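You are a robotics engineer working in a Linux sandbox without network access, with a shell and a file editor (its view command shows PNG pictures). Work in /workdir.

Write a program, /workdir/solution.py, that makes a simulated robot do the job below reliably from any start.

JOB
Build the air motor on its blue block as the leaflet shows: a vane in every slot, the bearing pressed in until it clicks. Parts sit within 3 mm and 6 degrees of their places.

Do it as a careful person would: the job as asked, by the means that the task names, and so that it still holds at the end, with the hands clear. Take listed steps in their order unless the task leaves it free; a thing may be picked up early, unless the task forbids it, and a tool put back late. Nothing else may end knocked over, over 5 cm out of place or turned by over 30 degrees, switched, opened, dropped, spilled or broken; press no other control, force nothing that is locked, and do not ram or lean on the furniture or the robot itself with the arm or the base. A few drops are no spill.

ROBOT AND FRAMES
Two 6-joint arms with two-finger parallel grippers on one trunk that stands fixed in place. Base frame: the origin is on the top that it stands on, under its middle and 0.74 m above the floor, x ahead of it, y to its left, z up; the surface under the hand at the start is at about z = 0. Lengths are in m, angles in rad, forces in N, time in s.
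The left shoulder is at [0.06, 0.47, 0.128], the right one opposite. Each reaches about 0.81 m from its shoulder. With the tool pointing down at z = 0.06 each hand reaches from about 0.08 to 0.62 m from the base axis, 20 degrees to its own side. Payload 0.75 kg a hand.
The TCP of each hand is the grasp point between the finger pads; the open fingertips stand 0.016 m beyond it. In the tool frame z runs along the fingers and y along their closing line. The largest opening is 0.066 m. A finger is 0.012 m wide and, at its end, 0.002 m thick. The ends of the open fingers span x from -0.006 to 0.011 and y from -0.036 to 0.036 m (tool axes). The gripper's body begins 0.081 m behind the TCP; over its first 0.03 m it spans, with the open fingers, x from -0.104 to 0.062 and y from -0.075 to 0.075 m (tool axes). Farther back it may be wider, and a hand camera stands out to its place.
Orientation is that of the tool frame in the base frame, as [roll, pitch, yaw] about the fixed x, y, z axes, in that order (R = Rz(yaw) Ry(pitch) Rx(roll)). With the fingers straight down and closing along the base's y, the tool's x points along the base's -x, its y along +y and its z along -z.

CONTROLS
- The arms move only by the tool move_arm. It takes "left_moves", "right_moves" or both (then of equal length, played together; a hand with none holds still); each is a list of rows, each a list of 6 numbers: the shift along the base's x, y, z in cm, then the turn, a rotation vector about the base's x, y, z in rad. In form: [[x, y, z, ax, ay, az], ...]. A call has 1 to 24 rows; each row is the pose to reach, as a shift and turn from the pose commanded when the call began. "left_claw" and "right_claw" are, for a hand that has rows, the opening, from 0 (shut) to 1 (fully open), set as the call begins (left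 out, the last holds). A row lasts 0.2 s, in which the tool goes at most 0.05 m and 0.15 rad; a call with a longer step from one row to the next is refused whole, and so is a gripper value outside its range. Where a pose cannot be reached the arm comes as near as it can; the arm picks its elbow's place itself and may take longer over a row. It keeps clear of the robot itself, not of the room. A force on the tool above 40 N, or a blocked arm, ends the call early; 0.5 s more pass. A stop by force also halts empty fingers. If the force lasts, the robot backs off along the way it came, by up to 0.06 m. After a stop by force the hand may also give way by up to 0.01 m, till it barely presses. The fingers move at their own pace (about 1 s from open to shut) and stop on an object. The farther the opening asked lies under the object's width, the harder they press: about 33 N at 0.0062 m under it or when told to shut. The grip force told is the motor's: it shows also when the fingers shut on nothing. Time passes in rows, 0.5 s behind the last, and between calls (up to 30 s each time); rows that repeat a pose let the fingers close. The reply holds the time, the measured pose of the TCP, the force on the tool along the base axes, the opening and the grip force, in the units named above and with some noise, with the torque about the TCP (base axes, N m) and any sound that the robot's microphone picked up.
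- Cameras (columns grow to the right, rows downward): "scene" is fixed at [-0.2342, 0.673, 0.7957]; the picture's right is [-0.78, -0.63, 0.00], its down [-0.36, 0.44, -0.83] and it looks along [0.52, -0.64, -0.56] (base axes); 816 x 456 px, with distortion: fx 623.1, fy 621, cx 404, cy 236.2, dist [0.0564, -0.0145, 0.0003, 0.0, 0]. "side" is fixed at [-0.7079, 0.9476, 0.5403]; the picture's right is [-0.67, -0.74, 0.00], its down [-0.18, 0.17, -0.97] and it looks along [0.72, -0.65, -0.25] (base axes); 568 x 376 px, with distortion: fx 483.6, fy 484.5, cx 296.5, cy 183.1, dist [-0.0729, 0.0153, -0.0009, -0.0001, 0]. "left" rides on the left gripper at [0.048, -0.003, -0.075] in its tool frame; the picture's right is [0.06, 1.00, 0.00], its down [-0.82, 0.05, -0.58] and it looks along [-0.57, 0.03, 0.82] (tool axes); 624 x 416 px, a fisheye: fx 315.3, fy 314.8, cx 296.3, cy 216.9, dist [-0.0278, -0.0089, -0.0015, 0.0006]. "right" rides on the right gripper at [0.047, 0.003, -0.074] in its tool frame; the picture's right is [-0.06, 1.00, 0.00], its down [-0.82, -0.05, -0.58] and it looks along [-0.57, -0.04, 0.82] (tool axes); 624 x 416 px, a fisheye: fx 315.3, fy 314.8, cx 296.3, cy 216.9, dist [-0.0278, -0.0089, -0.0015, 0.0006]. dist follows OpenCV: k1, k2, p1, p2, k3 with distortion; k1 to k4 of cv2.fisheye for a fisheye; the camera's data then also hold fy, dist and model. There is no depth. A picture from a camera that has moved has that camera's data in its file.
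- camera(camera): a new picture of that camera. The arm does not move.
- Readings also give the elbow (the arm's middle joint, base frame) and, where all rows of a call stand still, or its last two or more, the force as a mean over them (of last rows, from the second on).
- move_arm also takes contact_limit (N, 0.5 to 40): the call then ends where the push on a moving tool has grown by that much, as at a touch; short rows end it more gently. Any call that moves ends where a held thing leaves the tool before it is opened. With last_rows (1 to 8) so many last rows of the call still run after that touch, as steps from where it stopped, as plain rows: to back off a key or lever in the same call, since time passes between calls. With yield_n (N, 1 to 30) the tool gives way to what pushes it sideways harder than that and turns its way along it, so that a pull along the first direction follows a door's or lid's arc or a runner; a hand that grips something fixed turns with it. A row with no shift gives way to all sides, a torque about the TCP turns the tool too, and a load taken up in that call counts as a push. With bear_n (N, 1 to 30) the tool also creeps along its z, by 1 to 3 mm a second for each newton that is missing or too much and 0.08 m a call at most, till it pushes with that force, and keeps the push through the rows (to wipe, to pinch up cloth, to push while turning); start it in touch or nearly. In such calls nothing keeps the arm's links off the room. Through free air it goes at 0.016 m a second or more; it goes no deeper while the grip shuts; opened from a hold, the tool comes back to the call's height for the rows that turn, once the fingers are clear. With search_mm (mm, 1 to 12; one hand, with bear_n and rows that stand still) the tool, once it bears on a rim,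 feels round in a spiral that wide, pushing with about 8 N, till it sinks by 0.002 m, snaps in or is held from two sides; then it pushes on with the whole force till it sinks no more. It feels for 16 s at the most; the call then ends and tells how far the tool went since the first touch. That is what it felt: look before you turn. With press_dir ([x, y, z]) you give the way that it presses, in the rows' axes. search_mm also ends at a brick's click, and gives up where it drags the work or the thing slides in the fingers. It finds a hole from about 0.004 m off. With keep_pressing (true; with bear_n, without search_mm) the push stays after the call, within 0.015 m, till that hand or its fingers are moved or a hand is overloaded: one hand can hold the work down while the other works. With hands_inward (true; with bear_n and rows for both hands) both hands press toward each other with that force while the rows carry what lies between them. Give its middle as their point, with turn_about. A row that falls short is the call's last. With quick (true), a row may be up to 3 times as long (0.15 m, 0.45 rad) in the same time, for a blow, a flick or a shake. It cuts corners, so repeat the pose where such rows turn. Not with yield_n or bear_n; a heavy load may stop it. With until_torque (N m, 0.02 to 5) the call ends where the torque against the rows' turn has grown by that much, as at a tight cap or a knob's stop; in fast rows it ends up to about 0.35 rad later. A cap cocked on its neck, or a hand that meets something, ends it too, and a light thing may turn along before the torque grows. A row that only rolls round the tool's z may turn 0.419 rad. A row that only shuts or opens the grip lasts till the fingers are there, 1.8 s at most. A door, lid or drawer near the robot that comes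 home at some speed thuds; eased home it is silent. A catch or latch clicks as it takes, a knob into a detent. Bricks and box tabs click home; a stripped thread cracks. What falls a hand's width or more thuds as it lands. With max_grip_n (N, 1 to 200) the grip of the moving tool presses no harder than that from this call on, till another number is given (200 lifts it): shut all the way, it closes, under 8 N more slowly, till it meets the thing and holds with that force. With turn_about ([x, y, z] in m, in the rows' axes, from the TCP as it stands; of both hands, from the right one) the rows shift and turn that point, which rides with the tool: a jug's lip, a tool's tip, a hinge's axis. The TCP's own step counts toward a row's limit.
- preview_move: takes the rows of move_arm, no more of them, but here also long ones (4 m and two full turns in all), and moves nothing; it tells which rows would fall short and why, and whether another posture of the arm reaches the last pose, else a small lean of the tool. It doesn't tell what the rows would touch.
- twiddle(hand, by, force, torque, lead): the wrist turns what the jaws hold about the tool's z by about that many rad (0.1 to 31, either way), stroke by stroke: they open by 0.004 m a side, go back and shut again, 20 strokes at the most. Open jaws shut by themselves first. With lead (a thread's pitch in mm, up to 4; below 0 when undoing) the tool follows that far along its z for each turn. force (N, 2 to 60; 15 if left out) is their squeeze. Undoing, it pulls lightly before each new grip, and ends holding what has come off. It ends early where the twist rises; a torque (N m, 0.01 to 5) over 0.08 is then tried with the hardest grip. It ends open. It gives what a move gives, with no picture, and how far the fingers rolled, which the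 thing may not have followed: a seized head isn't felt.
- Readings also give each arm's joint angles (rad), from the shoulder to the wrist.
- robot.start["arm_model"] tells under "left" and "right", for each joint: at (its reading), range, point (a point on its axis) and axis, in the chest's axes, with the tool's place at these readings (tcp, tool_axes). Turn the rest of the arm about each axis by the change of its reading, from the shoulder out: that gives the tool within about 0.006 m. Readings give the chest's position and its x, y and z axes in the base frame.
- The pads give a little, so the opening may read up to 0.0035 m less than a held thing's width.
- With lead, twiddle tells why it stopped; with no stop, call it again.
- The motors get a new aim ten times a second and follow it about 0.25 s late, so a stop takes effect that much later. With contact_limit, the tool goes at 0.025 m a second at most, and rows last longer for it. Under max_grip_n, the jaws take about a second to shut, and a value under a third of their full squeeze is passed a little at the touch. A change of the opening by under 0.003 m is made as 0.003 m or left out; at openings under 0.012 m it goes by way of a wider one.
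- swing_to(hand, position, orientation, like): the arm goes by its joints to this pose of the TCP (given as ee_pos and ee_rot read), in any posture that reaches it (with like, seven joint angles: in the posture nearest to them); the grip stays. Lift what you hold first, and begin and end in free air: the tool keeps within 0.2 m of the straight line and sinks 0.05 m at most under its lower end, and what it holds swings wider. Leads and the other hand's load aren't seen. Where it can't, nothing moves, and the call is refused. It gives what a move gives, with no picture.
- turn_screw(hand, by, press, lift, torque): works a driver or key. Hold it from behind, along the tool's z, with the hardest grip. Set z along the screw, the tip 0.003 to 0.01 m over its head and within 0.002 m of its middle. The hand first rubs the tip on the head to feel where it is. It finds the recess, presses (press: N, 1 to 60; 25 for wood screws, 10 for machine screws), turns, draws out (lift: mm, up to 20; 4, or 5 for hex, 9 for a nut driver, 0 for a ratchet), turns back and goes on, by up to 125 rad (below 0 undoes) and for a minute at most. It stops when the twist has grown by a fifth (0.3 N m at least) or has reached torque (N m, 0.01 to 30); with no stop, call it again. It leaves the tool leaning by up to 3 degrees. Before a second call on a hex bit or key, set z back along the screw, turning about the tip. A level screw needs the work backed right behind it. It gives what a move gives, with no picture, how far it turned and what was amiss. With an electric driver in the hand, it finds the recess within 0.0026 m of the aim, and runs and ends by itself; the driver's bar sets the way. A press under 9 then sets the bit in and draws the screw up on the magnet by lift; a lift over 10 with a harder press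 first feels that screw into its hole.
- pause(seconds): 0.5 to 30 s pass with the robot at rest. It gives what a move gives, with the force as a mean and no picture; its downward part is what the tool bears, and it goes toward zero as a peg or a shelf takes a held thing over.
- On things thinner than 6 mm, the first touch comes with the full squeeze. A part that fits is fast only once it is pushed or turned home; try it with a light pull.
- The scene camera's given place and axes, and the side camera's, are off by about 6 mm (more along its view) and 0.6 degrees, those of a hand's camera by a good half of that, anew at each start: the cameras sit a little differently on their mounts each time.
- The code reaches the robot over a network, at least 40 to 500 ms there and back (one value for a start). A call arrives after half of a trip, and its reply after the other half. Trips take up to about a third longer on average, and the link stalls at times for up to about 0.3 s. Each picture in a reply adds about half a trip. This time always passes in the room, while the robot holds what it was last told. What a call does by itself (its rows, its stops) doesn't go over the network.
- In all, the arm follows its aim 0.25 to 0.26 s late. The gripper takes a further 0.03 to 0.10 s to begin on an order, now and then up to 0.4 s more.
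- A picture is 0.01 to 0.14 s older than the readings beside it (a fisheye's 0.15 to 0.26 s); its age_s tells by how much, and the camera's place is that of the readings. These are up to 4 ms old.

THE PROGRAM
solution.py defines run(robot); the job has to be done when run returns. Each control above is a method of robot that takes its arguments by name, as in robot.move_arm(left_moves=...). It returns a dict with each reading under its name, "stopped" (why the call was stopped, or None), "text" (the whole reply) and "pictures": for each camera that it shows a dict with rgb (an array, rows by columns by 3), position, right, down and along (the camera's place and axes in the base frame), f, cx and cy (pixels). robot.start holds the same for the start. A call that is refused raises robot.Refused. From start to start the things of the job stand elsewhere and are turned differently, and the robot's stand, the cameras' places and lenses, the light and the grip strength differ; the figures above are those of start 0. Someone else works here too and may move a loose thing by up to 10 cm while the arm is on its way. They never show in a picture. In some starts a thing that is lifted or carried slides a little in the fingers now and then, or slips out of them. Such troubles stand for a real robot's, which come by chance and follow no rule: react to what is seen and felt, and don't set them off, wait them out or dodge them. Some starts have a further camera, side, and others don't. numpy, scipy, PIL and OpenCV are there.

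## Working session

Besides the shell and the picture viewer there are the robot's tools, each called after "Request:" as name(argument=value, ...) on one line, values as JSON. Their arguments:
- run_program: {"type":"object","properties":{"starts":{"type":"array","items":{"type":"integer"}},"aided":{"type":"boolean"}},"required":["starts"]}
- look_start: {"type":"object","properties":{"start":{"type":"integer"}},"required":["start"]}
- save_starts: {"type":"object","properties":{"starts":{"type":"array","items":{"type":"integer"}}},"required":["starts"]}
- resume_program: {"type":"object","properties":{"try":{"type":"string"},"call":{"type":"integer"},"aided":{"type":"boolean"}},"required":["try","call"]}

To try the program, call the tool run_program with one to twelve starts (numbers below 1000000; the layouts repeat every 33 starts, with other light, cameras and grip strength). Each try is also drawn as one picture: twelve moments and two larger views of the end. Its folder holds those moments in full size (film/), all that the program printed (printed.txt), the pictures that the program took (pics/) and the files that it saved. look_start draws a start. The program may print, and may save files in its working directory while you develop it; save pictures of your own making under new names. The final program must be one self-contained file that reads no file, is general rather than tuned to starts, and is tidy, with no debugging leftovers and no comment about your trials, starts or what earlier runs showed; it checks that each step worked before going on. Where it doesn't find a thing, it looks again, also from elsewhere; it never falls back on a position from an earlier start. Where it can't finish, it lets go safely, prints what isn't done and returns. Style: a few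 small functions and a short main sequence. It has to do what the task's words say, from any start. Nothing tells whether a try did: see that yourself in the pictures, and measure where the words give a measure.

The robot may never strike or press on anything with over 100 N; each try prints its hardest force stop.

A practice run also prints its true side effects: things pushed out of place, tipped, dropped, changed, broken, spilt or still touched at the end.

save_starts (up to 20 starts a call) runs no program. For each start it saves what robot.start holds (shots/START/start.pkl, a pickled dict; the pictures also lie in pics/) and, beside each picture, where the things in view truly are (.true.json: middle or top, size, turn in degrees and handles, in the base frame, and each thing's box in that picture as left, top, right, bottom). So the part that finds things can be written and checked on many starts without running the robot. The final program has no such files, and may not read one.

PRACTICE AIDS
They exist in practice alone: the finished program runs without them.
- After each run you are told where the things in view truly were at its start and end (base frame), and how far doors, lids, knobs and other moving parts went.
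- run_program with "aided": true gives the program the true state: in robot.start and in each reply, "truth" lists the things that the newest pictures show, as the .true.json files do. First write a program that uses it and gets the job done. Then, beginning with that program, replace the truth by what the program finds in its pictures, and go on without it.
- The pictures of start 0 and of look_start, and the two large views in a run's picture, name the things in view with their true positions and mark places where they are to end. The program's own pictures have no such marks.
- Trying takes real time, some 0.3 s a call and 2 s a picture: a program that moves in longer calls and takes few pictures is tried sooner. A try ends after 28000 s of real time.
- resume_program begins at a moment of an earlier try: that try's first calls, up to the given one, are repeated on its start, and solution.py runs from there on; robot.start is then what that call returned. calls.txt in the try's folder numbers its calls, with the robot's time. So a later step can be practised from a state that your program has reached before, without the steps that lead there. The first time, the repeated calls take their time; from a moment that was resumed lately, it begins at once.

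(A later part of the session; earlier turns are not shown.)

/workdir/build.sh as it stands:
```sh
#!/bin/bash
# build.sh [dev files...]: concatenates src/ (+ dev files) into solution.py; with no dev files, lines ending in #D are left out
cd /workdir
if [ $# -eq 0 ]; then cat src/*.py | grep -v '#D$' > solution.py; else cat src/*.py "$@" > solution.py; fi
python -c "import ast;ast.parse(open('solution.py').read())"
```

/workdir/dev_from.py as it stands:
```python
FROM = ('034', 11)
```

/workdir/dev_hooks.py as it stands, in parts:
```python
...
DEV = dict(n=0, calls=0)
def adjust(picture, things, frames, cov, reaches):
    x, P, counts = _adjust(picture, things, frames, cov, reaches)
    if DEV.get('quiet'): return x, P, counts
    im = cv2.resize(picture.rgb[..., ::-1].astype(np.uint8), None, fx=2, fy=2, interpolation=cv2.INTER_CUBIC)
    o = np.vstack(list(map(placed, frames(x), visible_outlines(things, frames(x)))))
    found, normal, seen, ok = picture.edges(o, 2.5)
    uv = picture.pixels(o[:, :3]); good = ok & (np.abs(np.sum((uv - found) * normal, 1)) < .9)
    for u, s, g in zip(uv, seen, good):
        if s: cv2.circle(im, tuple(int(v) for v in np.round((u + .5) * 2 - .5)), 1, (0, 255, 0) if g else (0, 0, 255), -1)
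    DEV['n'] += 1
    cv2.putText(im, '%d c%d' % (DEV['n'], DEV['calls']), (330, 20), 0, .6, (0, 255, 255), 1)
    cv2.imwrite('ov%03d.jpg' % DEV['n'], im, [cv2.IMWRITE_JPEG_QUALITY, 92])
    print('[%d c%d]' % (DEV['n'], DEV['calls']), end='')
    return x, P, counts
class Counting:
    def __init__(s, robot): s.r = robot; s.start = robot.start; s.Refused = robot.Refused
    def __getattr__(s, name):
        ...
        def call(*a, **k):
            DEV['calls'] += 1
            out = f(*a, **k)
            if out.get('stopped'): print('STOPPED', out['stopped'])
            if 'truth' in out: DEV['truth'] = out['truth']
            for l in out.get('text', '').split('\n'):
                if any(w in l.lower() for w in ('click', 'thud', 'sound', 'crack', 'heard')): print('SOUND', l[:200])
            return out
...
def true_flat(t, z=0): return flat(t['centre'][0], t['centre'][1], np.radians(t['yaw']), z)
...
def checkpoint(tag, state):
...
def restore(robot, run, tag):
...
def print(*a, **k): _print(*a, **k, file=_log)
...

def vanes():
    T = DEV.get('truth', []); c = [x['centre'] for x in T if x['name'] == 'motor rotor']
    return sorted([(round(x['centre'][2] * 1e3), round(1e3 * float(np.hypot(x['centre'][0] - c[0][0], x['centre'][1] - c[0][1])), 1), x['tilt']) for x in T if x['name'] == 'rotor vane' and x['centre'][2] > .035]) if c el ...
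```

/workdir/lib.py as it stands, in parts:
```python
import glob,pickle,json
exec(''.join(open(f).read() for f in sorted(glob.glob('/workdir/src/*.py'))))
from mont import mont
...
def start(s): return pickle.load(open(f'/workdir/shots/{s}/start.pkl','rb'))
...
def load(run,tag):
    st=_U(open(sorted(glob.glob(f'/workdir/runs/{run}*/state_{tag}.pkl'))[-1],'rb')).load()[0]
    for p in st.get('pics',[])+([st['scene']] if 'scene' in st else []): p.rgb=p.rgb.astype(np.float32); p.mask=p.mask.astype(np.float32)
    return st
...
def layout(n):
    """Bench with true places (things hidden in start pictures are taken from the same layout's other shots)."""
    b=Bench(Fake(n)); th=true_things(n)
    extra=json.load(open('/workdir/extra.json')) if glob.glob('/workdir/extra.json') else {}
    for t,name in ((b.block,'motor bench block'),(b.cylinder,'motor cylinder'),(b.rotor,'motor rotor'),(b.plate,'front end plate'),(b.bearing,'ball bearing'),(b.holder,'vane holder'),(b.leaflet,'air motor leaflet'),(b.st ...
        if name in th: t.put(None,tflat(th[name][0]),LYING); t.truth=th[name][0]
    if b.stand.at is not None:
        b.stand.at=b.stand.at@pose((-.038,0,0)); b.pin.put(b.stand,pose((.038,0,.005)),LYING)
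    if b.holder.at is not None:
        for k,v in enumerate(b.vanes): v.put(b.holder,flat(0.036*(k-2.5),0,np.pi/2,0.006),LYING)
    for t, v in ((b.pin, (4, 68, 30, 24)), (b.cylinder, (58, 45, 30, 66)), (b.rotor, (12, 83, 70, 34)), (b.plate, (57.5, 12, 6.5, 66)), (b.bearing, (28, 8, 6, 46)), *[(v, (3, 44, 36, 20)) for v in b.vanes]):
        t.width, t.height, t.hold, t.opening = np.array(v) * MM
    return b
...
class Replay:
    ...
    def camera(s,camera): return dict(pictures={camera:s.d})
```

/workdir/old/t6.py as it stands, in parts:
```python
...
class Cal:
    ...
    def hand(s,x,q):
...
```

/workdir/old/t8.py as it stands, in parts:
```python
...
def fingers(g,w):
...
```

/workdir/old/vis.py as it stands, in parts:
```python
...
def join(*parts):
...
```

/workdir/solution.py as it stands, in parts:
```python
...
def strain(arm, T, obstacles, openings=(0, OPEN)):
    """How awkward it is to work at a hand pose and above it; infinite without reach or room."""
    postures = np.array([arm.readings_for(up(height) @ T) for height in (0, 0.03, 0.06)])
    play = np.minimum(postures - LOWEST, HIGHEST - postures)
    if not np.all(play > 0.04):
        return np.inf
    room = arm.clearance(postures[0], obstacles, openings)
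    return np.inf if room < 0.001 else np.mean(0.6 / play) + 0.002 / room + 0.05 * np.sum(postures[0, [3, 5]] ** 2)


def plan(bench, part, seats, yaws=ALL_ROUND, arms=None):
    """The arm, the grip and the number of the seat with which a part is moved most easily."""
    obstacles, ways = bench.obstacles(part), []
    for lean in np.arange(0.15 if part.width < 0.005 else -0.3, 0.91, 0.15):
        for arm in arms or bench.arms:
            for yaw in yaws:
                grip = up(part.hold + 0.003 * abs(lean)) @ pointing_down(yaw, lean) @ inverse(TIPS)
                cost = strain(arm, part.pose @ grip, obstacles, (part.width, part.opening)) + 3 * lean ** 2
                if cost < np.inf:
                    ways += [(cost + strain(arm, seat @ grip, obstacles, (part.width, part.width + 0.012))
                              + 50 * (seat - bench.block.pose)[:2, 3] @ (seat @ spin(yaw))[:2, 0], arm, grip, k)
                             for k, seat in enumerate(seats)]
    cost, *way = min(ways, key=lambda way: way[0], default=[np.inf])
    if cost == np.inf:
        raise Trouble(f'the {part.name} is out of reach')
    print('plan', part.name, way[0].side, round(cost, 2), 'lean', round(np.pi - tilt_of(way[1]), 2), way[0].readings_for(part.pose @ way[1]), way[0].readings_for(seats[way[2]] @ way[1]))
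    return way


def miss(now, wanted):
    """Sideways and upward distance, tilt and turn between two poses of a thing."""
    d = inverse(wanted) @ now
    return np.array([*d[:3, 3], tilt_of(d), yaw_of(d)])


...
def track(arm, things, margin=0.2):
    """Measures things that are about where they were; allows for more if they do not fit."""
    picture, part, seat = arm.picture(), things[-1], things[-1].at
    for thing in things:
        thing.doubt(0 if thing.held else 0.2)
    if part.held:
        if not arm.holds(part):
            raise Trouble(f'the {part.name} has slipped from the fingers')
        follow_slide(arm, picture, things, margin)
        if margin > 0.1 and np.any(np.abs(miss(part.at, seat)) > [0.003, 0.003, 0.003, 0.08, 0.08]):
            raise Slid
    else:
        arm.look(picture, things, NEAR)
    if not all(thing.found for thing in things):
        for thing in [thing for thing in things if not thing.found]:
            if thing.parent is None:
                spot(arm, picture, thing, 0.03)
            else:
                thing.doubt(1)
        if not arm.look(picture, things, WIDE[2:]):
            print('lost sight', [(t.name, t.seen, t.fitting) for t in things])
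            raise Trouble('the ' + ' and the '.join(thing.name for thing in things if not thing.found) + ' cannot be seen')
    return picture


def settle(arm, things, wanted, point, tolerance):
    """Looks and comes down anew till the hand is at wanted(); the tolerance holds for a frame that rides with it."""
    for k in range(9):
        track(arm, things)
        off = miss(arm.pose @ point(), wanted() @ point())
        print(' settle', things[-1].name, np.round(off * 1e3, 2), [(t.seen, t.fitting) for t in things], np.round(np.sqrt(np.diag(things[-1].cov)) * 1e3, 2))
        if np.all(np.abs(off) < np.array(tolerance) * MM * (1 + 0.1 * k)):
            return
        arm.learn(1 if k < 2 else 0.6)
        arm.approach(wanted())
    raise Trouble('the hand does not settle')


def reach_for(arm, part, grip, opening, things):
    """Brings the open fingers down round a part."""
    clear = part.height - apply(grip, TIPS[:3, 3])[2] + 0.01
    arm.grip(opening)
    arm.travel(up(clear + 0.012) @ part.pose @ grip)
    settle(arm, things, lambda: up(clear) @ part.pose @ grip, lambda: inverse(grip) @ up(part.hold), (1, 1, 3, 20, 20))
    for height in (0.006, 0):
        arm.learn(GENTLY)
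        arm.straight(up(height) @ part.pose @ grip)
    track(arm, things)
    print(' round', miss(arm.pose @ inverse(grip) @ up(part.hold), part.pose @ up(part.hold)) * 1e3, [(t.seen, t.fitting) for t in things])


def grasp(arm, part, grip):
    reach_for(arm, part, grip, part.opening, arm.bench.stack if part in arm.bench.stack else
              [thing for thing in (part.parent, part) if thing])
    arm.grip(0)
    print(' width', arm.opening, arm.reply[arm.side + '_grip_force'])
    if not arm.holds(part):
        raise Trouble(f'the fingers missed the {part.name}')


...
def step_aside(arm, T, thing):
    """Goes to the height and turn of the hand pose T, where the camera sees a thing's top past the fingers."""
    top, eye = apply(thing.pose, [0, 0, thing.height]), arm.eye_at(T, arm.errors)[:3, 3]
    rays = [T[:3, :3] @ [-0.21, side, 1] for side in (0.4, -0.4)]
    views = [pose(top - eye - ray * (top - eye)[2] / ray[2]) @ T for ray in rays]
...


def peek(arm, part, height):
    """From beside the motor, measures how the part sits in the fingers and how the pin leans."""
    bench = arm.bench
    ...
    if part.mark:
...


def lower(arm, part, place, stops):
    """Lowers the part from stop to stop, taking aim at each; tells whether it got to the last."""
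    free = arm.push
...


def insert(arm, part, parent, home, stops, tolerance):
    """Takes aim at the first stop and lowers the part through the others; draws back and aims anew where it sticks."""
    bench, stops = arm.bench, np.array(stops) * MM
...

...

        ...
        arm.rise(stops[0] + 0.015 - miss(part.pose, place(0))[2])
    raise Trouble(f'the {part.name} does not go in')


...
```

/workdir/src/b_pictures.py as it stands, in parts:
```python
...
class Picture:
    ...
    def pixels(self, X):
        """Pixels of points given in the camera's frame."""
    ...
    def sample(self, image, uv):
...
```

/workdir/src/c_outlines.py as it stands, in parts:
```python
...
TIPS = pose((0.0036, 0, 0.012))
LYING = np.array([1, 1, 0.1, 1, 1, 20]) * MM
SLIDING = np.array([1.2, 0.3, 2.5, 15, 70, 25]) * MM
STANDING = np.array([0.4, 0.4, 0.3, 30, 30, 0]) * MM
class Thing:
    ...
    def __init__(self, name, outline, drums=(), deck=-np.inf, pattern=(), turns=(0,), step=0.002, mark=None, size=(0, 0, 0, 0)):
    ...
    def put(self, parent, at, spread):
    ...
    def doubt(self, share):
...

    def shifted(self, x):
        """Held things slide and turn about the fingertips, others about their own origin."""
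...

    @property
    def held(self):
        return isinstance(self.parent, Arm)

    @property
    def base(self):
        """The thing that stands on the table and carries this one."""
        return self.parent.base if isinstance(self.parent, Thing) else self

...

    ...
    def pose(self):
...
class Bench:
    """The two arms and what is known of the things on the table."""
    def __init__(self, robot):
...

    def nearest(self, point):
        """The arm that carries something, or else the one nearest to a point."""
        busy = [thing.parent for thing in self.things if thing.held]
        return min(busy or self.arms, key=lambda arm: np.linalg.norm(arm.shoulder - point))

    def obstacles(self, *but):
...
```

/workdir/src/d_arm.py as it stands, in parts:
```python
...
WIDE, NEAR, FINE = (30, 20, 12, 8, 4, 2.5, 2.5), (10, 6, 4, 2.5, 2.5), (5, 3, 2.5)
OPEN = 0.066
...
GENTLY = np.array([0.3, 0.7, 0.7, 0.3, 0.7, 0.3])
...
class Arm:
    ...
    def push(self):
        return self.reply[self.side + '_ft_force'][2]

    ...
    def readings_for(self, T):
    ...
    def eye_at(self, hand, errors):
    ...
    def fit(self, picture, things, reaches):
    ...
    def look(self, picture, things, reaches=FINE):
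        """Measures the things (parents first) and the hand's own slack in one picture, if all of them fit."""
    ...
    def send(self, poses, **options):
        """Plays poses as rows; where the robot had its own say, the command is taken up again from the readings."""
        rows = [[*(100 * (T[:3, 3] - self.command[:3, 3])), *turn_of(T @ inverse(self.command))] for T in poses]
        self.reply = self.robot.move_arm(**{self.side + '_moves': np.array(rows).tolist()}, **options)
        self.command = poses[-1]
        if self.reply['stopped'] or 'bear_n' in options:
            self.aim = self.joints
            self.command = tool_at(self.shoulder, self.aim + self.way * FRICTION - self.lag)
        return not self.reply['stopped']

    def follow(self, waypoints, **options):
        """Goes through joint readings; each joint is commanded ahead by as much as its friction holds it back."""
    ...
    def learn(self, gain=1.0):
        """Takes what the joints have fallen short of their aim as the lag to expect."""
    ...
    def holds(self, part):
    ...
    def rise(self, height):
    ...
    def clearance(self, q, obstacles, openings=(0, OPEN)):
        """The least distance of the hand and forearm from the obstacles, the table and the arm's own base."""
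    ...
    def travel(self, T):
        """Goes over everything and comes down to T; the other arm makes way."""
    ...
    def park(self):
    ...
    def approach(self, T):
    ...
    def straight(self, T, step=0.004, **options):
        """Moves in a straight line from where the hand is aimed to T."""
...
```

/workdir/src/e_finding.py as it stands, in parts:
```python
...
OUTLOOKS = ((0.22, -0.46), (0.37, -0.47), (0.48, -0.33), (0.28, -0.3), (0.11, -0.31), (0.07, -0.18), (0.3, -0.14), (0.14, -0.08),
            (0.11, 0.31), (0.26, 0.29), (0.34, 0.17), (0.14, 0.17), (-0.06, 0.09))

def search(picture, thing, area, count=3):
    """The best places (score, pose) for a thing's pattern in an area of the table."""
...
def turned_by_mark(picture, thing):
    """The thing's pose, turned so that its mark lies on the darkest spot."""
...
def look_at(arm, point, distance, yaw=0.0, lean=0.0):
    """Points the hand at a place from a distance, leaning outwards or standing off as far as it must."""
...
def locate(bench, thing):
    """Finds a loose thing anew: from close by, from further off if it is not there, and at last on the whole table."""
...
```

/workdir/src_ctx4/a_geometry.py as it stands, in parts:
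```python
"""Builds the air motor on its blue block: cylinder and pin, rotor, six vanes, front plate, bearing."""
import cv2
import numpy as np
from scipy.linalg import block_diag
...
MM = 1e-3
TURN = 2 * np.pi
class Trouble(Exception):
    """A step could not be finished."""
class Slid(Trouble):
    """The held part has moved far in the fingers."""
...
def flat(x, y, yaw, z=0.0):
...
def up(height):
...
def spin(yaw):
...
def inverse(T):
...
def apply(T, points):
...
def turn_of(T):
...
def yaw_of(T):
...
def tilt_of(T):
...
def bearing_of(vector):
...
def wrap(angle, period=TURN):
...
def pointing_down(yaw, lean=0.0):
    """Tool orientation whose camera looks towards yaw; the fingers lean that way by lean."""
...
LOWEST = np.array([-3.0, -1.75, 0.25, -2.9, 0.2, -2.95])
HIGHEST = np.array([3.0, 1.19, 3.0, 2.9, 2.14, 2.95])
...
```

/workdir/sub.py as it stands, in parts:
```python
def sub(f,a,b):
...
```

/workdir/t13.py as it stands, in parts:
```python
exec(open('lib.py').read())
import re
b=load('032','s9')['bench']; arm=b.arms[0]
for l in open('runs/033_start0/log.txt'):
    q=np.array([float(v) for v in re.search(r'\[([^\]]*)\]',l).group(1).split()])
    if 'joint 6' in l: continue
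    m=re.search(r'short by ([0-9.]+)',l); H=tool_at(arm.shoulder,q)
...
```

View /workdir/v/a.png

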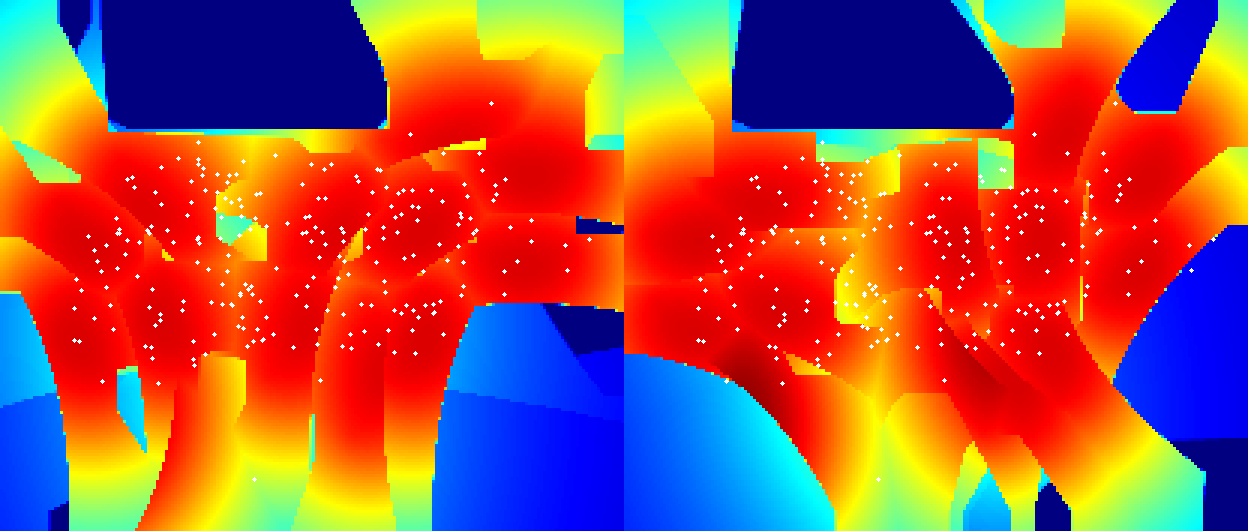

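```bash
cd /workdir; python - <<'E'
from sub import sub
sub('src/e_finding.py','(0.34, 0.17), (0.14, 0.17)','(0.36, 0.18), (0.3, 0.05), (0.14, 0.17)')
sub('src/d_arm.py','''        self.reply = self.robot.move_arm(**{self.side + '_moves': np.array(rows).tolist()}, **options)
''','''        try:
            self.reply = self.robot.move_arm(**{self.side + '_moves': np.array(rows).tolist()}, **options)
        except self.robot.Refused as refusal:
            raise Trouble(f'a move was refused: {refusal}')
''')
sub('src/c_outlines.py','''    def nearest(self, point):
        """The arm that carries something, or else the one nearest to a point."""
        busy = [thing.parent for thing in self.things if thing.held]
        return min(busy or self.arms, key=lambda arm: np.linalg.norm(arm.shoulder - point))
''','''    @property
    def carried(self):
        return [thing for thing in self.things if thing.held]

    def nearest(self, point):
        """The arm that carries something, or else the one nearest to a point."""
        return min([part.parent for part in self.carried] or self.arms, key=lambda arm: np.linalg.norm(arm.shoulder - point))
''')
E
cat > src/f_steps.py <<'E'
# ---------------------------------------------------------------- planning

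ALL_ROUND = np.arange(24) * TURN / 24


def strain(arm, T, obstacles, openings=(0, OPEN)):
    """How awkward it is to work at a hand pose and above it; infinite without reach or room."""
    postures = np.array([arm.readings_for(up(height) @ T) for height in (0, 0.03, 0.06)])
    play = np.minimum(postures - LOWEST, HIGHEST - postures)
    if not np.all(play > 0.04):
        return np.inf
    room = arm.clearance(postures[0], obstacles, openings)
    return np.inf if room < 0.001 else np.mean(0.6 / play) + 0.002 / room + 0.05 * np.sum(postures[0, [3, 5]] ** 2)


def seat_strain(arm, part, seat, grip, obstacles):
    """The strain of setting a part on a seat; a seat off the motor's axis is best looked at from outside."""
    outward, T = (seat - arm.bench.block.pose)[:2, 3], seat @ grip
    return strain(arm, T, obstacles, (part.width, part.width + 0.012)) - 50 * outward @ T[:2, 0]


def ways(bench, part, seats, yaws=ALL_ROUND):
    """The ways (cost, arm, grip, seat's number) to move a part to one of the seats."""
    obstacles = bench.obstacles(part)
    for lean in np.arange(0.15 if part.width < 0.005 else -0.3, 0.91, 0.15):
        for arm in bench.arms:
            for yaw in yaws:
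                grip = up(part.hold + 0.003 * abs(lean)) @ pointing_down(yaw, lean) @ inverse(TIPS)
                cost = strain(arm, part.pose @ grip, obstacles, (part.width, part.opening)) + 3 * lean ** 2
                for k, seat in enumerate(seats if cost < np.inf else []):
                    yield cost + seat_strain(arm, part, seat, grip, obstacles), arm, grip, k


def plan(bench, part, seats, yaws=ALL_ROUND):
    """The arm and the grip with which a part is moved most easily."""
    cost, *way = min(ways(bench, part, seats, yaws), key=lambda way: way[0], default=[np.inf])
    if cost == np.inf:
        raise Trouble(f'the {part.name} is out of reach')
    print('plan', part.name, way[0].side, round(cost, 2), 'lean', round(np.pi - tilt_of(way[1]), 2), way[0].readings_for(part.pose @ way[1]), way[0].readings_for(seats[way[2]] @ way[1]))  #D
    return way[:2]


# ---------------------------------------------------------------- keeping things in sight

SLIDES = ((0, 0), (0.006, 0), (0.012, 0), (0, 0.15), (0, -0.15))


def miss(now, wanted):
    """Sideways and upward distance, tilt and turn between two poses of a thing."""
    d = inverse(wanted) @ now
    return np.array([*d[:3, 3], tilt_of(d), yaw_of(d)])


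def snapshot(*objects):
    return [(item, dict(vars(item))) for item in objects]


def recall(states):
    for item, state in states:
        vars(item).update(state)


def turn_anew(picture, part):
    if part.mark:
        part.at = turned_by_mark(picture, part)
        part.cov = part.cov + np.diag([0, 0, 0, 0, 0, 0.02 ** 2])


def follow_slide(arm, picture, things, margin):
    """Fits the things, also with the last one slid or swung in the fingers; that must fit better by the margin."""
    part, before = things[-1], snapshot(arm, picture, *things)
    if margin < 0.1:
        turn_anew(picture, part)
    arm.look(picture, things, NEAR)
    fits = [(part.share + margin, snapshot(arm, picture, *things))]
    for slide, swing in SLIDES:
        if max(fit[0] for fit in fits) < 0.9:
            recall(before)
            part.at = part.shifted([0, 0, 0, 0, swing, 0]) @ up(-slide)
            part.doubt(1)
            arm.look(picture, things, WIDE[1:])
            turn_anew(picture, part)
            arm.look(picture, things, NEAR)
            fits.append((part.share, snapshot(arm, picture, *things)))
    if len(fits) > 1: print(' slides', part.name, [round(f[0], 2) for f in fits])  #D
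    recall(max(fits, key=lambda fit: fit[0])[1])


def track(arm, things, margin=0.2):
    """Measures things that are about where they were; allows for more if they do not fit."""
    picture, part, seat = arm.picture(), things[-1], things[-1].at
    for thing in things:
        thing.doubt(0 if thing.held else 0.2)
    if part.held:
        if not arm.holds(part):
            raise Trouble(f'the {part.name} has slipped from the fingers')
        follow_slide(arm, picture, things, margin)
        if margin > 0.1 and np.any(np.abs(miss(part.at, seat)) > [0.003, 0.003, 0.003, 0.08, 0.08]):
            raise Slid(f'the {part.name} slides in the fingers')
    else:
        arm.look(picture, things, NEAR)
    if not all(thing.found for thing in things):
        print(' wide', [(t.name, t.seen, t.fitting) for t in things])  #D
        for thing in things:
            thing.doubt(3 if thing.parent is None else 0 if thing.found else 1)
        if not arm.look(picture, things, WIDE[2:]):
            print('lost sight', [(t.name, t.seen, t.fitting) for t in things])  #D
            raise Trouble('the ' + ' and the '.join(thing.name for thing in things if not thing.found) + ' cannot be seen')
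    return picture


def step_aside(arm, T, thing):
    """Goes to the height and turn of the hand pose T, where the camera sees a thing's top past the fingers."""
    top, eye = apply(thing.pose, [0, 0, thing.height]), arm.eye_at(T, arm.errors)[:3, 3]
    rays = [T[:3, :3] @ [-0.21, side, 1] for side in (0.4, -0.4)]
    views = [pose(top - eye - ray * (top - eye)[2] / ray[2]) @ T for ray in rays]
    arm.travel(min(views, key=lambda view: strain(arm, view, arm.bench.obstacles())))


# ---------------------------------------------------------------- handling

PIN_HOME = pose((0, 0.0247, 0.0197))
NUDGES = np.array([(0, 0), (0, 0), (0.7, 0), (-0.7, 0), (0, 0.6), (0, -0.6), (1.4, 0), (-1.4, 0)])


def settle(arm, things, wanted, point, tolerance):
    """Looks and comes down anew till the hand is at wanted(); the tolerance holds for a frame that rides with it."""
    for k in range(9):
        track(arm, things)
        off = miss(arm.pose @ point(), wanted() @ point())
        print(' settle', things[-1].name, np.round(off * 1e3, 1), [(t.seen, t.fitting) for t in things])  #D
        if np.all(np.abs(off) < np.array(tolerance) * MM * (1 + 0.1 * k)):
            return
        arm.learn(1 if k < 2 else 0.6)
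        arm.approach(wanted())
    raise Trouble('the hand does not settle')


def reach_for(arm, part, grip):
    """Brings the open fingers down round a part."""
    things = arm.bench.stack if part in arm.bench.stack else [thing for thing in (part.parent, part) if thing]
    clear = part.height - apply(grip, TIPS[:3, 3])[2] + 0.01
    arm.grip(part.opening)
    arm.travel(up(clear + 0.012) @ part.pose @ grip)
    settle(arm, things, lambda: up(clear) @ part.pose @ grip, lambda: inverse(grip) @ up(part.hold), (1, 1, 3, 20, 20))
    for height in (0.006, 0):
        arm.learn(GENTLY)
        arm.straight(up(height) @ part.pose @ grip)
    track(arm, things)
    print(' round', miss(arm.pose @ inverse(grip) @ up(part.hold), part.pose @ up(part.hold)) * 1e3, [(t.seen, t.fitting) for t in things])  #D


def grasp(arm, part, grip):
    reach_for(arm, part, grip)
    arm.grip(0)
    print(' width', arm.opening, arm.reply[arm.side + '_grip_force'])  #D
    if not arm.holds(part):
        arm.grip(part.opening)
        raise Trouble(f'the fingers missed the {part.name}')


def pick(arm, part, grip):
    """Lifts a part out; the closing fingers draw it to their middle."""
    grasp(arm, part, grip)
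    off = inverse(TIPS) @ inverse(arm.pose) @ part.pose @ grip @ TIPS
    seat = TIPS @ pose(off[:3, 3] * [1, 0, 1], turn_of(off) * [0, 1, part.name != 'vane']) @ inverse(grip @ TIPS)
    part.put(arm, seat, SLIDING * [0.5, 0.5, 0.2, 0.5, 0.3, 0.5])
    arm.rise(0.075 if part in arm.bench.stack else 0.04)
    arm.bench.stack = [thing for thing in arm.bench.stack if thing is not part]
    track(arm, [part], 0.08)
    print(' held', part.seen, part.fitting, miss(part.at, seat) * 1e3, held_truth(part))  #D


def peek(arm, part, height):
    """From beside the motor, measures how the part sits in the fingers and how the pin leans."""
    bench = arm.bench
    step_aside(arm, height @ inverse(part.at), bench.pin if part.mark else bench.stack[-1])
    if part.mark:
        bench.pin.cov = np.diag(STANDING ** 2 + 1e-12)
    part.doubt(0.2)
    before = part.at  #D
    track(arm, bench.stack + [part], 0.08)
    print(' peek', part.name, part.seen, part.fitting, miss(part.at, before) * 1e3, held_truth(part), (bench.pin.seen, bench.pin.fitting, apply(bench.pin.at, [0, 0, .068]) * 1e3) if part.mark else '')  #D
    part.put(arm, part.at, np.zeros(6))


def lower(arm, part, place, stops):
    """Lowers the part from stop to stop, taking aim at each; tells whether it got to the last."""
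    free = arm.push
    for height in stops:
        arm.learn(GENTLY)
        arm.straight(place(height) @ inverse(part.at), 0.002)
        track(arm, arm.bench.stack + [part])
        short = miss(part.pose, place(height))[2]
        print(' lower', part.name, round(height * 1e3, 1), np.round(miss(part.pose, place(height)) * 1e3, 1), np.round(arm.push - free, 1), [(t.seen, t.fitting) for t in arm.bench.stack + [part]], held_truth(part))  #D
        if arm.push - free > 6 and short > 0.001:
            break
    return height + short < max(stops[-1], -0.001) + 0.003


def insert(arm, part, parent, home, stops, tolerance):
    """Takes aim at the first stop and lowers the part through the others; draws back and aims anew where it sticks."""
    bench, stops = arm.bench, np.array(stops) * MM
    stack_top = max(thing.pose[2, 3] + thing.height for thing in bench.stack)

    def place(height):
        shift = np.append(nudge @ arm.pose[:2, :2].T * MM, height)
        if part.mark:
            top = apply(bench.pin.at, [0, 0, bench.pin.height])
            share = np.clip((home[2, 3] + height - top[2] + 0.027) / 0.02, 0, 1)
            shift += share * bench.block.pose[:3, :3] @ ((top - PIN_HOME[:3, 3]) * [1, 1, 0])
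        return pose(shift) @ parent.pose @ home

    for nudge in NUDGES:
        peek(arm, part, place(max(stops[0] + 0.02, stack_top + 0.02 - (parent.pose @ home)[2, 3])))
        arm.travel(place(stops[0] + 0.01) @ inverse(part.at))
        with suppress(Slid):
            settle(arm, bench.stack + [part], lambda: place(stops[0]) @ inverse(part.at), lambda: part.at, tolerance)
            if lower(arm, part, place, stops[1:]):
                return
        print(' AGAIN')  #D
        arm.rise(stops[0] + 0.015 - miss(part.pose, place(0))[2])
    raise Trouble(f'the {part.name} does not go in')


def let_go(arm, part):
    arm.grip(part.width + 0.012)
    arm.rise(0.045)
    arm.grip(OPEN)


def install(bench, part, parent, homes, stops, tolerance, yaws=ALL_ROUND):
    """Moves a part to the handiest of its homes on the parent; returns the arm that did it."""
    locate(bench, bench.block if part.held else part.base)
    seats = [up(max(stops[-1], 0) * MM) @ parent.pose @ home for home in homes]
    if not part.held:
        arm, grip = plan(bench, part, seats, yaws)
        pick(arm, part, grip)
    arm, obstacles = part.parent, bench.obstacles()
    home = homes[np.argmin([seat_strain(arm, part, seat, inverse(part.at), obstacles) for seat in seats])]
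    insert(arm, part, parent, home, stops, tolerance)
    if part is bench.pin:
        arm.send([arm.command] * 10, bear_n=6, search_mm=2, press_dir=[0, 0, -1])
        print(' seated', miss(part.pose, parent.pose @ home) * 1e3, arm.reply['stopped'])  #D
    part.put(parent, home, STANDING if part is bench.pin else LYING * [0.6, 0.6, 5, 1, 1, 1])
    let_go(arm, part)
    return arm


def confirm(arm, part, proud=0.002):
    """Checks from two sides that a part has stayed where it was set."""
    home = part.at
    part.cov[2, 2] = 0.003 ** 2
    arm.bench.stack.append(part)
    track(arm, arm.bench.stack)
    step_aside(arm, arm.pose, part)
    track(arm, arm.bench.stack)
    print(' placed', part.name, miss(part.at, home) * 1e3, [(t.seen, t.fitting) for t in arm.bench.stack], in_motor())  #D
    if np.any(np.abs(miss(part.at, home)) > [0.0025, 0.0025, proud, 0.09, 0.09]):
        raise Trouble(f'the {part.name} does not sit in its place')


def set_down(arm, part):
    """Puts a part on the freest spot of the table."""
    obstacles = arm.bench.obstacles()
    spots = [flat(x, y, yaw) for x in np.arange(0.12, 0.45, 0.04) for y in np.arange(-0.36, 0.37, 0.04) for yaw in ALL_ROUND[::4]]
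    spot = min(spots, key=lambda at: strain(arm, at @ inverse(part.at), obstacles)
               + 0.5 / np.linalg.norm(obstacles[:, :2] - at[:2, 3], axis=1).min())
    arm.travel(up(0.02) @ spot @ inverse(part.at))
    arm.straight(up(-0.002) @ spot @ inverse(part.at), 0.002, contact_limit=5)
    part.put(None, spot, LYING)
    let_go(arm, part)


# ---------------------------------------------------------------- the rotor's slots

SIXTH = TURN / 6
SLOTS = np.arange(6) * SIXTH


def turn_rotor(bench, angle):
    """Turns the rotor by its shaft through about the angle, to where the pin stands between two slots."""
    rotor = bench.rotor
    angle -= wrap(yaw_of(rotor.at) + angle, SIXTH)
    arm, grip = plan(bench, rotor, [rotor.pose @ spin(angle)])
    grasp(arm, rotor, grip)
    grip = inverse(rotor.pose) @ arm.pose
    arm.learn(GENTLY)
    arm.follow([arm.readings_for(rotor.pose @ spin(turn) @ grip) for turn in np.linspace(0, angle, 9)])
    print(' turned', round(angle, 2), miss(arm.pose @ inverse(grip), rotor.pose @ spin(angle)) * 1e3, arm.reply[arm.side + '_ft_force'])  #D
    rotor.put(bench.block, rotor.at @ spin(angle), LYING * [0.6, 0.6, 5, 1, 1, 4])
    let_go(arm, rotor)
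    track(arm, bench.stack)
    print(' rotor yaw', round(np.degrees(wrap(yaw_of(rotor.at), SIXTH)), 1), in_motor())  #D


def vane_ends(arm):
    """View by view, how far from the rotor's axis the brown of a vane reaches in each slot; zero if there is none."""
    rotor, radii = arm.bench.rotor, np.arange(0.014, 0.026, 0.0004)
    for yaw in (None, 0.9, -0.9):
        if yaw is None or look_at(arm, apply(rotor.pose, [0, 0, 0.056]), 0.09, yaw):
            picture = track(arm, arm.bench.stack)
            lines = [apply(inverse(picture.eye) @ rotor.pose @ flat(0, 0, slot, 0.055), np.outer(radii, [1, 0, 0])) for slot in SLOTS]
            red, green, _ = np.moveaxis(picture.sample(picture.rgb, picture.pixels(np.array(lines))), -1, 0)
            print(' ends', np.max(radii * (red > 1.35 * green + 12), 1) * 1e3 - 5.5, in_motor()[-1])  #D
            yield np.max(radii * (red > 1.35 * green + 12), 1)


def bring_slot_round(bench, vane, homes):
    """Turns the rotor till one of the free homes is about as handy for the vane as any."""
    for _ in range(3):
        seats = [up(0.032) @ bench.rotor.pose @ home for home in VANE_HOMES]
        costs = np.full(len(seats), np.inf)
        for cost, _, _, k in ways(bench, vane, seats, (0, np.pi)):
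            costs[k] = min(costs[k], cost)
        print(' slot costs', costs, homes)  #D
        if not costs[homes].min() > costs.min() + 2.5:
            return
        turn_rotor(bench, SIXTH * np.sign(min(wrap((np.argmin(costs) // 2 - np.array(homes) // 2) * SIXTH), key=abs)))


# ---------------------------------------------------------------- the steps of the leaflet

VANE_HOMES = [spin(slot) @ flat(0.0137, 0, half, 0.011) for slot in SLOTS for half in (0, np.pi)]


def set_pin(bench):
    homes = [PIN_HOME @ spin(yaw) for yaw in ALL_ROUND[::2]]
    confirm(install(bench, bench.pin, bench.block, homes, (15, 6), (0.5, 0.5, 2, 20, 100)), bench.pin)


def set_cylinder(bench):
    stops = (61, 53, 46, 37, 27, 17, 8, 2, -3)
    confirm(install(bench, bench.cylinder, bench.block, [up(0.031)], stops, (0.35, 0.35, 2, 15, 10)), bench.cylinder)


def set_rotor(bench):
    homes = [flat(0, 0, slot, 0.0203) for slot in SLOTS]
    stops = (60, 49, 41, 31, 21, 14, 8, 2, -3)
    confirm(install(bench, bench.rotor, bench.block, homes, stops, (1, 1, 3, 20, 20)), bench.rotor)


def set_vane(bench):
    vane = next(vane for vane in bench.vanes if vane.parent is not bench.rotor)
    taken = [other.at for other in bench.vanes if other.parent is bench.rotor]
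    free = [k for k, home in enumerate(VANE_HOMES) if all(np.linalg.norm((at - home)[:2, 3]) > 0.008 for at in taken)]
    if not vane.held:
        bring_slot_round(bench, vane, free)
    arm = install(bench, vane, bench.rotor, [VANE_HOMES[k] for k in free], (49, 41, 32), (0.7, 0.45, 2, 20, 20), (0, np.pi))
    if not any(ends[round(bearing_of(vane.at[:3, 3]) / SIXTH)] for ends in vane_ends(arm)):
        vane.put(None, None, LYING)
        raise Trouble('a vane has missed its slot')


def tuck_vanes_in(bench):
    """Turns the rotor till the cylinder's wall has pushed back all vanes that stick out."""
    locate(bench, bench.block)
    way = 0
    for _ in range(8):
        ends, yaw = np.max(list(vane_ends(bench.nearest(bench.block.pose[:3, 3]))), 0), yaw_of(bench.rotor.at)
        if ends.min() == 0:
            raise Trouble('a slot is empty')
        if ends.max() < 0.0215 and abs(wrap(yaw, SIXTH)) < 0.06:
            return
        way = way or np.sign(wrap(np.pi / 2 - yaw - SLOTS[np.argmax(ends)]))
        turn_rotor(bench, way * SIXTH * (ends.max() >= 0.0215))
    raise Trouble('a vane sticks out')


def set_plate(bench):
    stops = (32, 23, 15, 9, 3, -3)
    confirm(install(bench, bench.plate, bench.block, [up(0.0753)], stops, (0.7, 0.7, 2, 15, 10)), bench.plate)


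def set_bearing(bench):
    homes = [flat(0, 0, yaw, 0.085) for yaw in ALL_ROUND[::2]]
    confirm(install(bench, bench.bearing, bench.block, homes, (22, 13, 7, 3), (0.6, 0.6, 2, 20, 100)), bench.bearing, 0.006)


def press_bearing(bench):
    """Presses the bearing down with the fingertips astride the shaft, harder each time, till it snaps in."""
    rotor = bench.rotor
    rotor.hold, rotor.opening = 0.081, 0.019
    locate(bench, bench.block)
    arm, grip = plan(bench, rotor, [rotor.pose])
    reach_for(arm, rotor, grip)
    for force in (6, 12, 18, 24, 30):
        arm.send([arm.command] * 10, bear_n=force, press_dir=[0, 0, -1])
        print(' press', force, miss(arm.pose @ inverse(grip), rotor.pose) * 1e3, arm.reply[arm.side + '_ft_force'], arm.reply.get('heard'))  #D
        if re.search('snap|click', str(arm.reply.get('heard'))):
            return let_go(arm, rotor)
    raise Trouble('the bearing does not click')


# ---------------------------------------------------------------- the job

STEPS = (overview, get_bearings, find_parts, set_pin, set_cylinder, set_rotor, *[set_vane] * 6, tuck_vanes_in,
         set_plate, set_bearing, press_bearing)


def back_off(bench):
    """After a mishap, lifts the hands clear; what has slipped out is to be sought below the hand."""
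    for part in bench.carried:
        if not part.parent.holds(part):
            part.put(None, flat(*part.pose[:2, 3], 0), LYING)
    for arm in bench.arms:
        if arm.pose[2, 3] < 0.15:
            arm.rise(0.07)
        if not bench.carried:
            arm.grip(OPEN)


def attempt(bench, step):
    for tries_left in (3, 2, 1, 0):
        try:
            return step(bench)
        except Trouble as trouble:  #D
            print('TROUBLE', step.__name__, trouble); film(bench)  #D
            back_off(bench)  #D
            if not tries_left or DEV.get('fragile'): raise  #D
        except Trouble:
            back_off(bench)
            if not tries_left:
                raise


def run(robot):
    bench = Bench(robot)
    for done, step in enumerate(STEPS):
        try:
            attempt(bench, step)
        except Trouble as trouble:
            print(f'Stopped, as {trouble}. Not done:', ', '.join(step.__name__.replace('_', ' ') for step in STEPS[done:]))
            break
    for part in bench.carried:
        set_down(part.parent, part)
    for arm in bench.arms:
        arm.park()
E
python - <<'E'
from sub import sub
sub('/workdir/src/a_geometry.py','import cv2\n','import re\nfrom contextlib import suppress\n\nimport cv2\n')
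s=open('/workdir/dev_hooks.py').read()
s=s.replace("if 'truth' in out: DEV['truth'] = out['truth']","if 'truth' in out: note_truth(out['truth'])")
s=s.replace("def __init__(s, robot): s.r = robot;","def __init__(s, robot): note_truth(robot.start.get('truth', [])); s.r = robot;")
s=s[:s.index("def vanes():")]+'''
NAMES = dict(block='motor bench block', cylinder='motor cylinder', rotor='motor rotor', bearing='ball bearing', leaflet='air motor leaflet', pin='dowel pin', vane='rotor vane')
NAMES.update({'front plate': 'front end plate', 'vane holder': 'vane holder', 'pin stand': 'rotor holder'})
LAST = {}
def note_truth(T):
    DEV['truth'] = T
    for t in T:
        old = LAST.get(t['name'])
        if old and t['name'] != 'rotor vane' and max(old['centre'][2], t['centre'][2]) < .044 and abs(old['centre'][2] - t['centre'][2]) < .003 and np.linalg.norm(np.subtract(old['centre'], t['centre'])) > .008:
            print('MOVED', t['name'], old['centre'], old['yaw'], '->', t['centre'], t['yaw'], t['tilt'])
        LAST[t['name']] = t
def near_truth(thing, at):
    t = LAST.get(NAMES.get(thing.name))
    return round(1e3 * float(np.linalg.norm(at[:2, 3] - t['centre'][:2]))) if t else None
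def off_truth(thing):
    t = LAST.get(NAMES.get(thing.name))
    return t and 'true-off %s %.0f' % (np.round(1e3 * (thing.pose[:2, 3] - t['centre'][:2])), np.degrees(wrap(yaw_of(thing.pose) - np.radians(t['yaw']))))
def held_truth(part):
    c = apply(part.pose, [0, 0, part.height / 2]); T = [t for t in DEV.get('truth', []) if t['name'] == NAMES.get(part.name)]
    t = T and min(T, key=lambda t: np.linalg.norm(c - t['centre']))
    return t and 'true %s tilt %d' % (np.round(1e3 * (t['centre'] - c)), t['tilt'])
def in_motor():
    B = LAST.get('motor bench block')
    if not B: return [[]]
    rel = lambda t: apply(inverse(true_flat(B)), t['centre']) * 1e3
    inside = [t for t in DEV.get('truth', []) if t is not B and np.linalg.norm(rel(t)[:2]) < 35]
    return ['%s %s %d/%d' % (t['name'].split()[-1][:3], np.round(rel(t)).astype(int), np.degrees(wrap(np.radians(t['yaw'] - B['yaw']))), t['tilt']) for t in inside if t['name'] != 'rotor vane'] + [
        sorted((round(rel(t)[2]), round(float(np.hypot(*rel(t)[:2])), 1), t['tilt']) for t in inside if t['name'] == 'rotor vane')]
def small(views):
    import copy
    out = [(p, copy.copy(q)) for p, q in views]
    for _, q in out: q.rgb, q.mask = q.rgb.astype(np.uint8), q.mask.astype(np.uint8)
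    return out
def film(bench):
    cv2.imwrite('trouble%d.jpg' % DEV['calls'], np.asarray(bench.robot.camera(camera='scene')['pictures']['scene']['rgb'])[..., ::-1])
    print('  truth', [(t['name'].split()[-1], np.round(np.array(t['centre']) * 1e3).astype(int).tolist(), t['tilt']) for t in DEV.get('truth', [])])
def refresh(b):
    class R: start = pickle.load(open('/workdir/shots/0/start.pkl', 'rb'))
    fresh = Bench(R)
    for t, f in zip(b.things, fresh.things):
        for k, v in vars(f).items():
            if k not in ('parent', 'at', 'cov') and (k != 'mark' or t is not b.block): setattr(t, k, v)
    return b
_attempt, _Bench, _run = attempt, Bench, run
def attempt(bench, step):
    DEV['step'] = DEV.get('step', -1) + 1
    if DEV['step'] < FROM[1] or DEV['step'] > UNTIL: return
    checkpoint('s%d' % DEV['step'], dict(bench=bench)); print('STEP', step.__name__)
    return _attempt(bench, step)
def run(robot):
    import time, traceback
    robot, t0 = Counting(robot), time.time()
    if FROM[0]:
        b = refresh(restore(robot, FROM[0], 's%d' % FROM[1])['bench'])
        globals()['Bench'] = lambda robot: globals().update(Bench=_Bench) or b
    try: _run(robot)
    except Exception: print(traceback.format_exc())
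    print('END', DEV['calls'], round(time.time() - t0), in_motor())
'''
s=s.replace("im = cv2.resize(picture.rgb[..., ::-1].astype(np.uint8), None, fx=2, fy=2, interpolation=cv2.INTER_CUBIC)\n    o =","im = cv2.resize(picture.rgb[..., ::-1].astype(np.uint8), None, fx=2, fy=2, interpolation=cv2.INTER_CUBIC)\n    o =").replace('JPEG_QUALITY, 92','JPEG_QUALITY, 85')
open('/workdir/dev_hooks.py','w').write(s)
s=open('/workdir/lib.py').read()
s=s.replace("exec(''.join(open(f).read() for f in sorted(glob.glob('/workdir/src/*.py'))))","exec(''.join(l for f in sorted(glob.glob('/workdir/src/*.py')) for l in open(f) if not l.rstrip().endswith('#D')))")
s=s.replace("for p in st.get('pics',[])+","for p in [v[1] for v in st.get('views',[])]+st.get('pics',[])+")
s=s.replace("(b.pin, (4, 68, 30, 24))","(b.pin, (4, 68, 27, 24))")
open('/workdir/lib.py','w').write(s)
E
cat > from.sh <<'E'
#!/bin/bash
# from.sh RUN STEP [UNTIL]: dev build that resumes from checkpoint sSTEP of RUN ('' 0 = from the beginning)
cd /workdir; echo "FROM, UNTIL = ('$1', $2), ${3:-99}" > dev_from.py; ./build.sh dev_hooks.py dev_from.py
if [ -n "$1" ]; then ls -d runs/$1*; grep -h "CHECKPOINT s$2 " runs/$1*/log.txt | sed 's/.*CHECK/CHECK/'; fi
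E
./from.sh '' 0; df -h /workdir | tail -1; du -sh runs
```

```text
/dev/vda        252G  2.7G   79G   4% /
1.1G	runs
```

Request:
run_program(starts=[3], aided=true)

```text
start 3: the program ran to its end; ended at 833 s after 303 calls; force stops 0; side effects: none; picture: runs/036_start3/film.png
truly, at the start (base frame, m): motor bench block middle [0.208, 0.001, 0.017], turned 85.0 degrees; motor cylinder middle [0.088, 0.166, 0.023], turned 28.0 degrees; dowel pin middle [0.21, 0.255, 0.039], turned -103.0 degrees; motor rotor middle [0.326, 0.108, 0.042], turned -131.0 degrees; rotor vane middle [0.052, -0.161, 0.028], turned 31.0 degrees; rotor vane middle [0.071, -0.192, 0.028], turned 31.0 degrees; rotor vane middle [0.089, -0.222, 0.028], turned 31.0 degrees; rotor vane middle [0.108, -0.253, 0.028], turned 31.0 degrees; rotor vane middle [0.126, -0.284, 0.028], turned 31.0 degrees; rotor vane middle [0.145, -0.315, 0.028], turned 31.0 degrees; front end plate middle [0.248, -0.207, 0.006], turned 157.0 degrees; ball bearing middle [0.282, -0.099, 0.004], turned 35.0 degrees; air motor leaflet middle [0.491, -0.061, 0.133], turned -88.0 degrees; vane holder middle [0.098, -0.238, 0.009], turned -59.0 degrees; rotor holder middle [0.219, 0.293, 0.01], turned -103.0 degrees
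truly, at the end (base frame, m): motor bench block middle [0.208, 0.001, 0.017], turned 85.0 degrees; motor cylinder middle [0.088, 0.166, 0.023], turned 28.0 degrees; dowel pin middle [0.183, 0.003, 0.056], turned 121.0 degrees; motor rotor middle [0.326, 0.108, 0.042], turned -131.0 degrees; rotor vane middle [0.052, -0.161, 0.028], turned 31.0 degrees; rotor vane middle [0.071, -0.192, 0.028], turned 31.0 degrees; rotor vane middle [0.089, -0.222, 0.028], turned 31.0 degrees; rotor vane middle [0.108, -0.253, 0.028], turned 31.0 degrees; rotor vane middle [0.126, -0.284, 0.028], turned 31.0 degrees; rotor vane middle [0.145, -0.315, 0.028], turned 31.0 degrees; front end plate middle [0.248, -0.207, 0.006], turned 157.0 degrees; ball bearing middle [0.282, -0.099, 0.004], turned 35.0 degrees; rotor holder middle [0.219, 0.291, 0.01], turned -103.0 degrees
```

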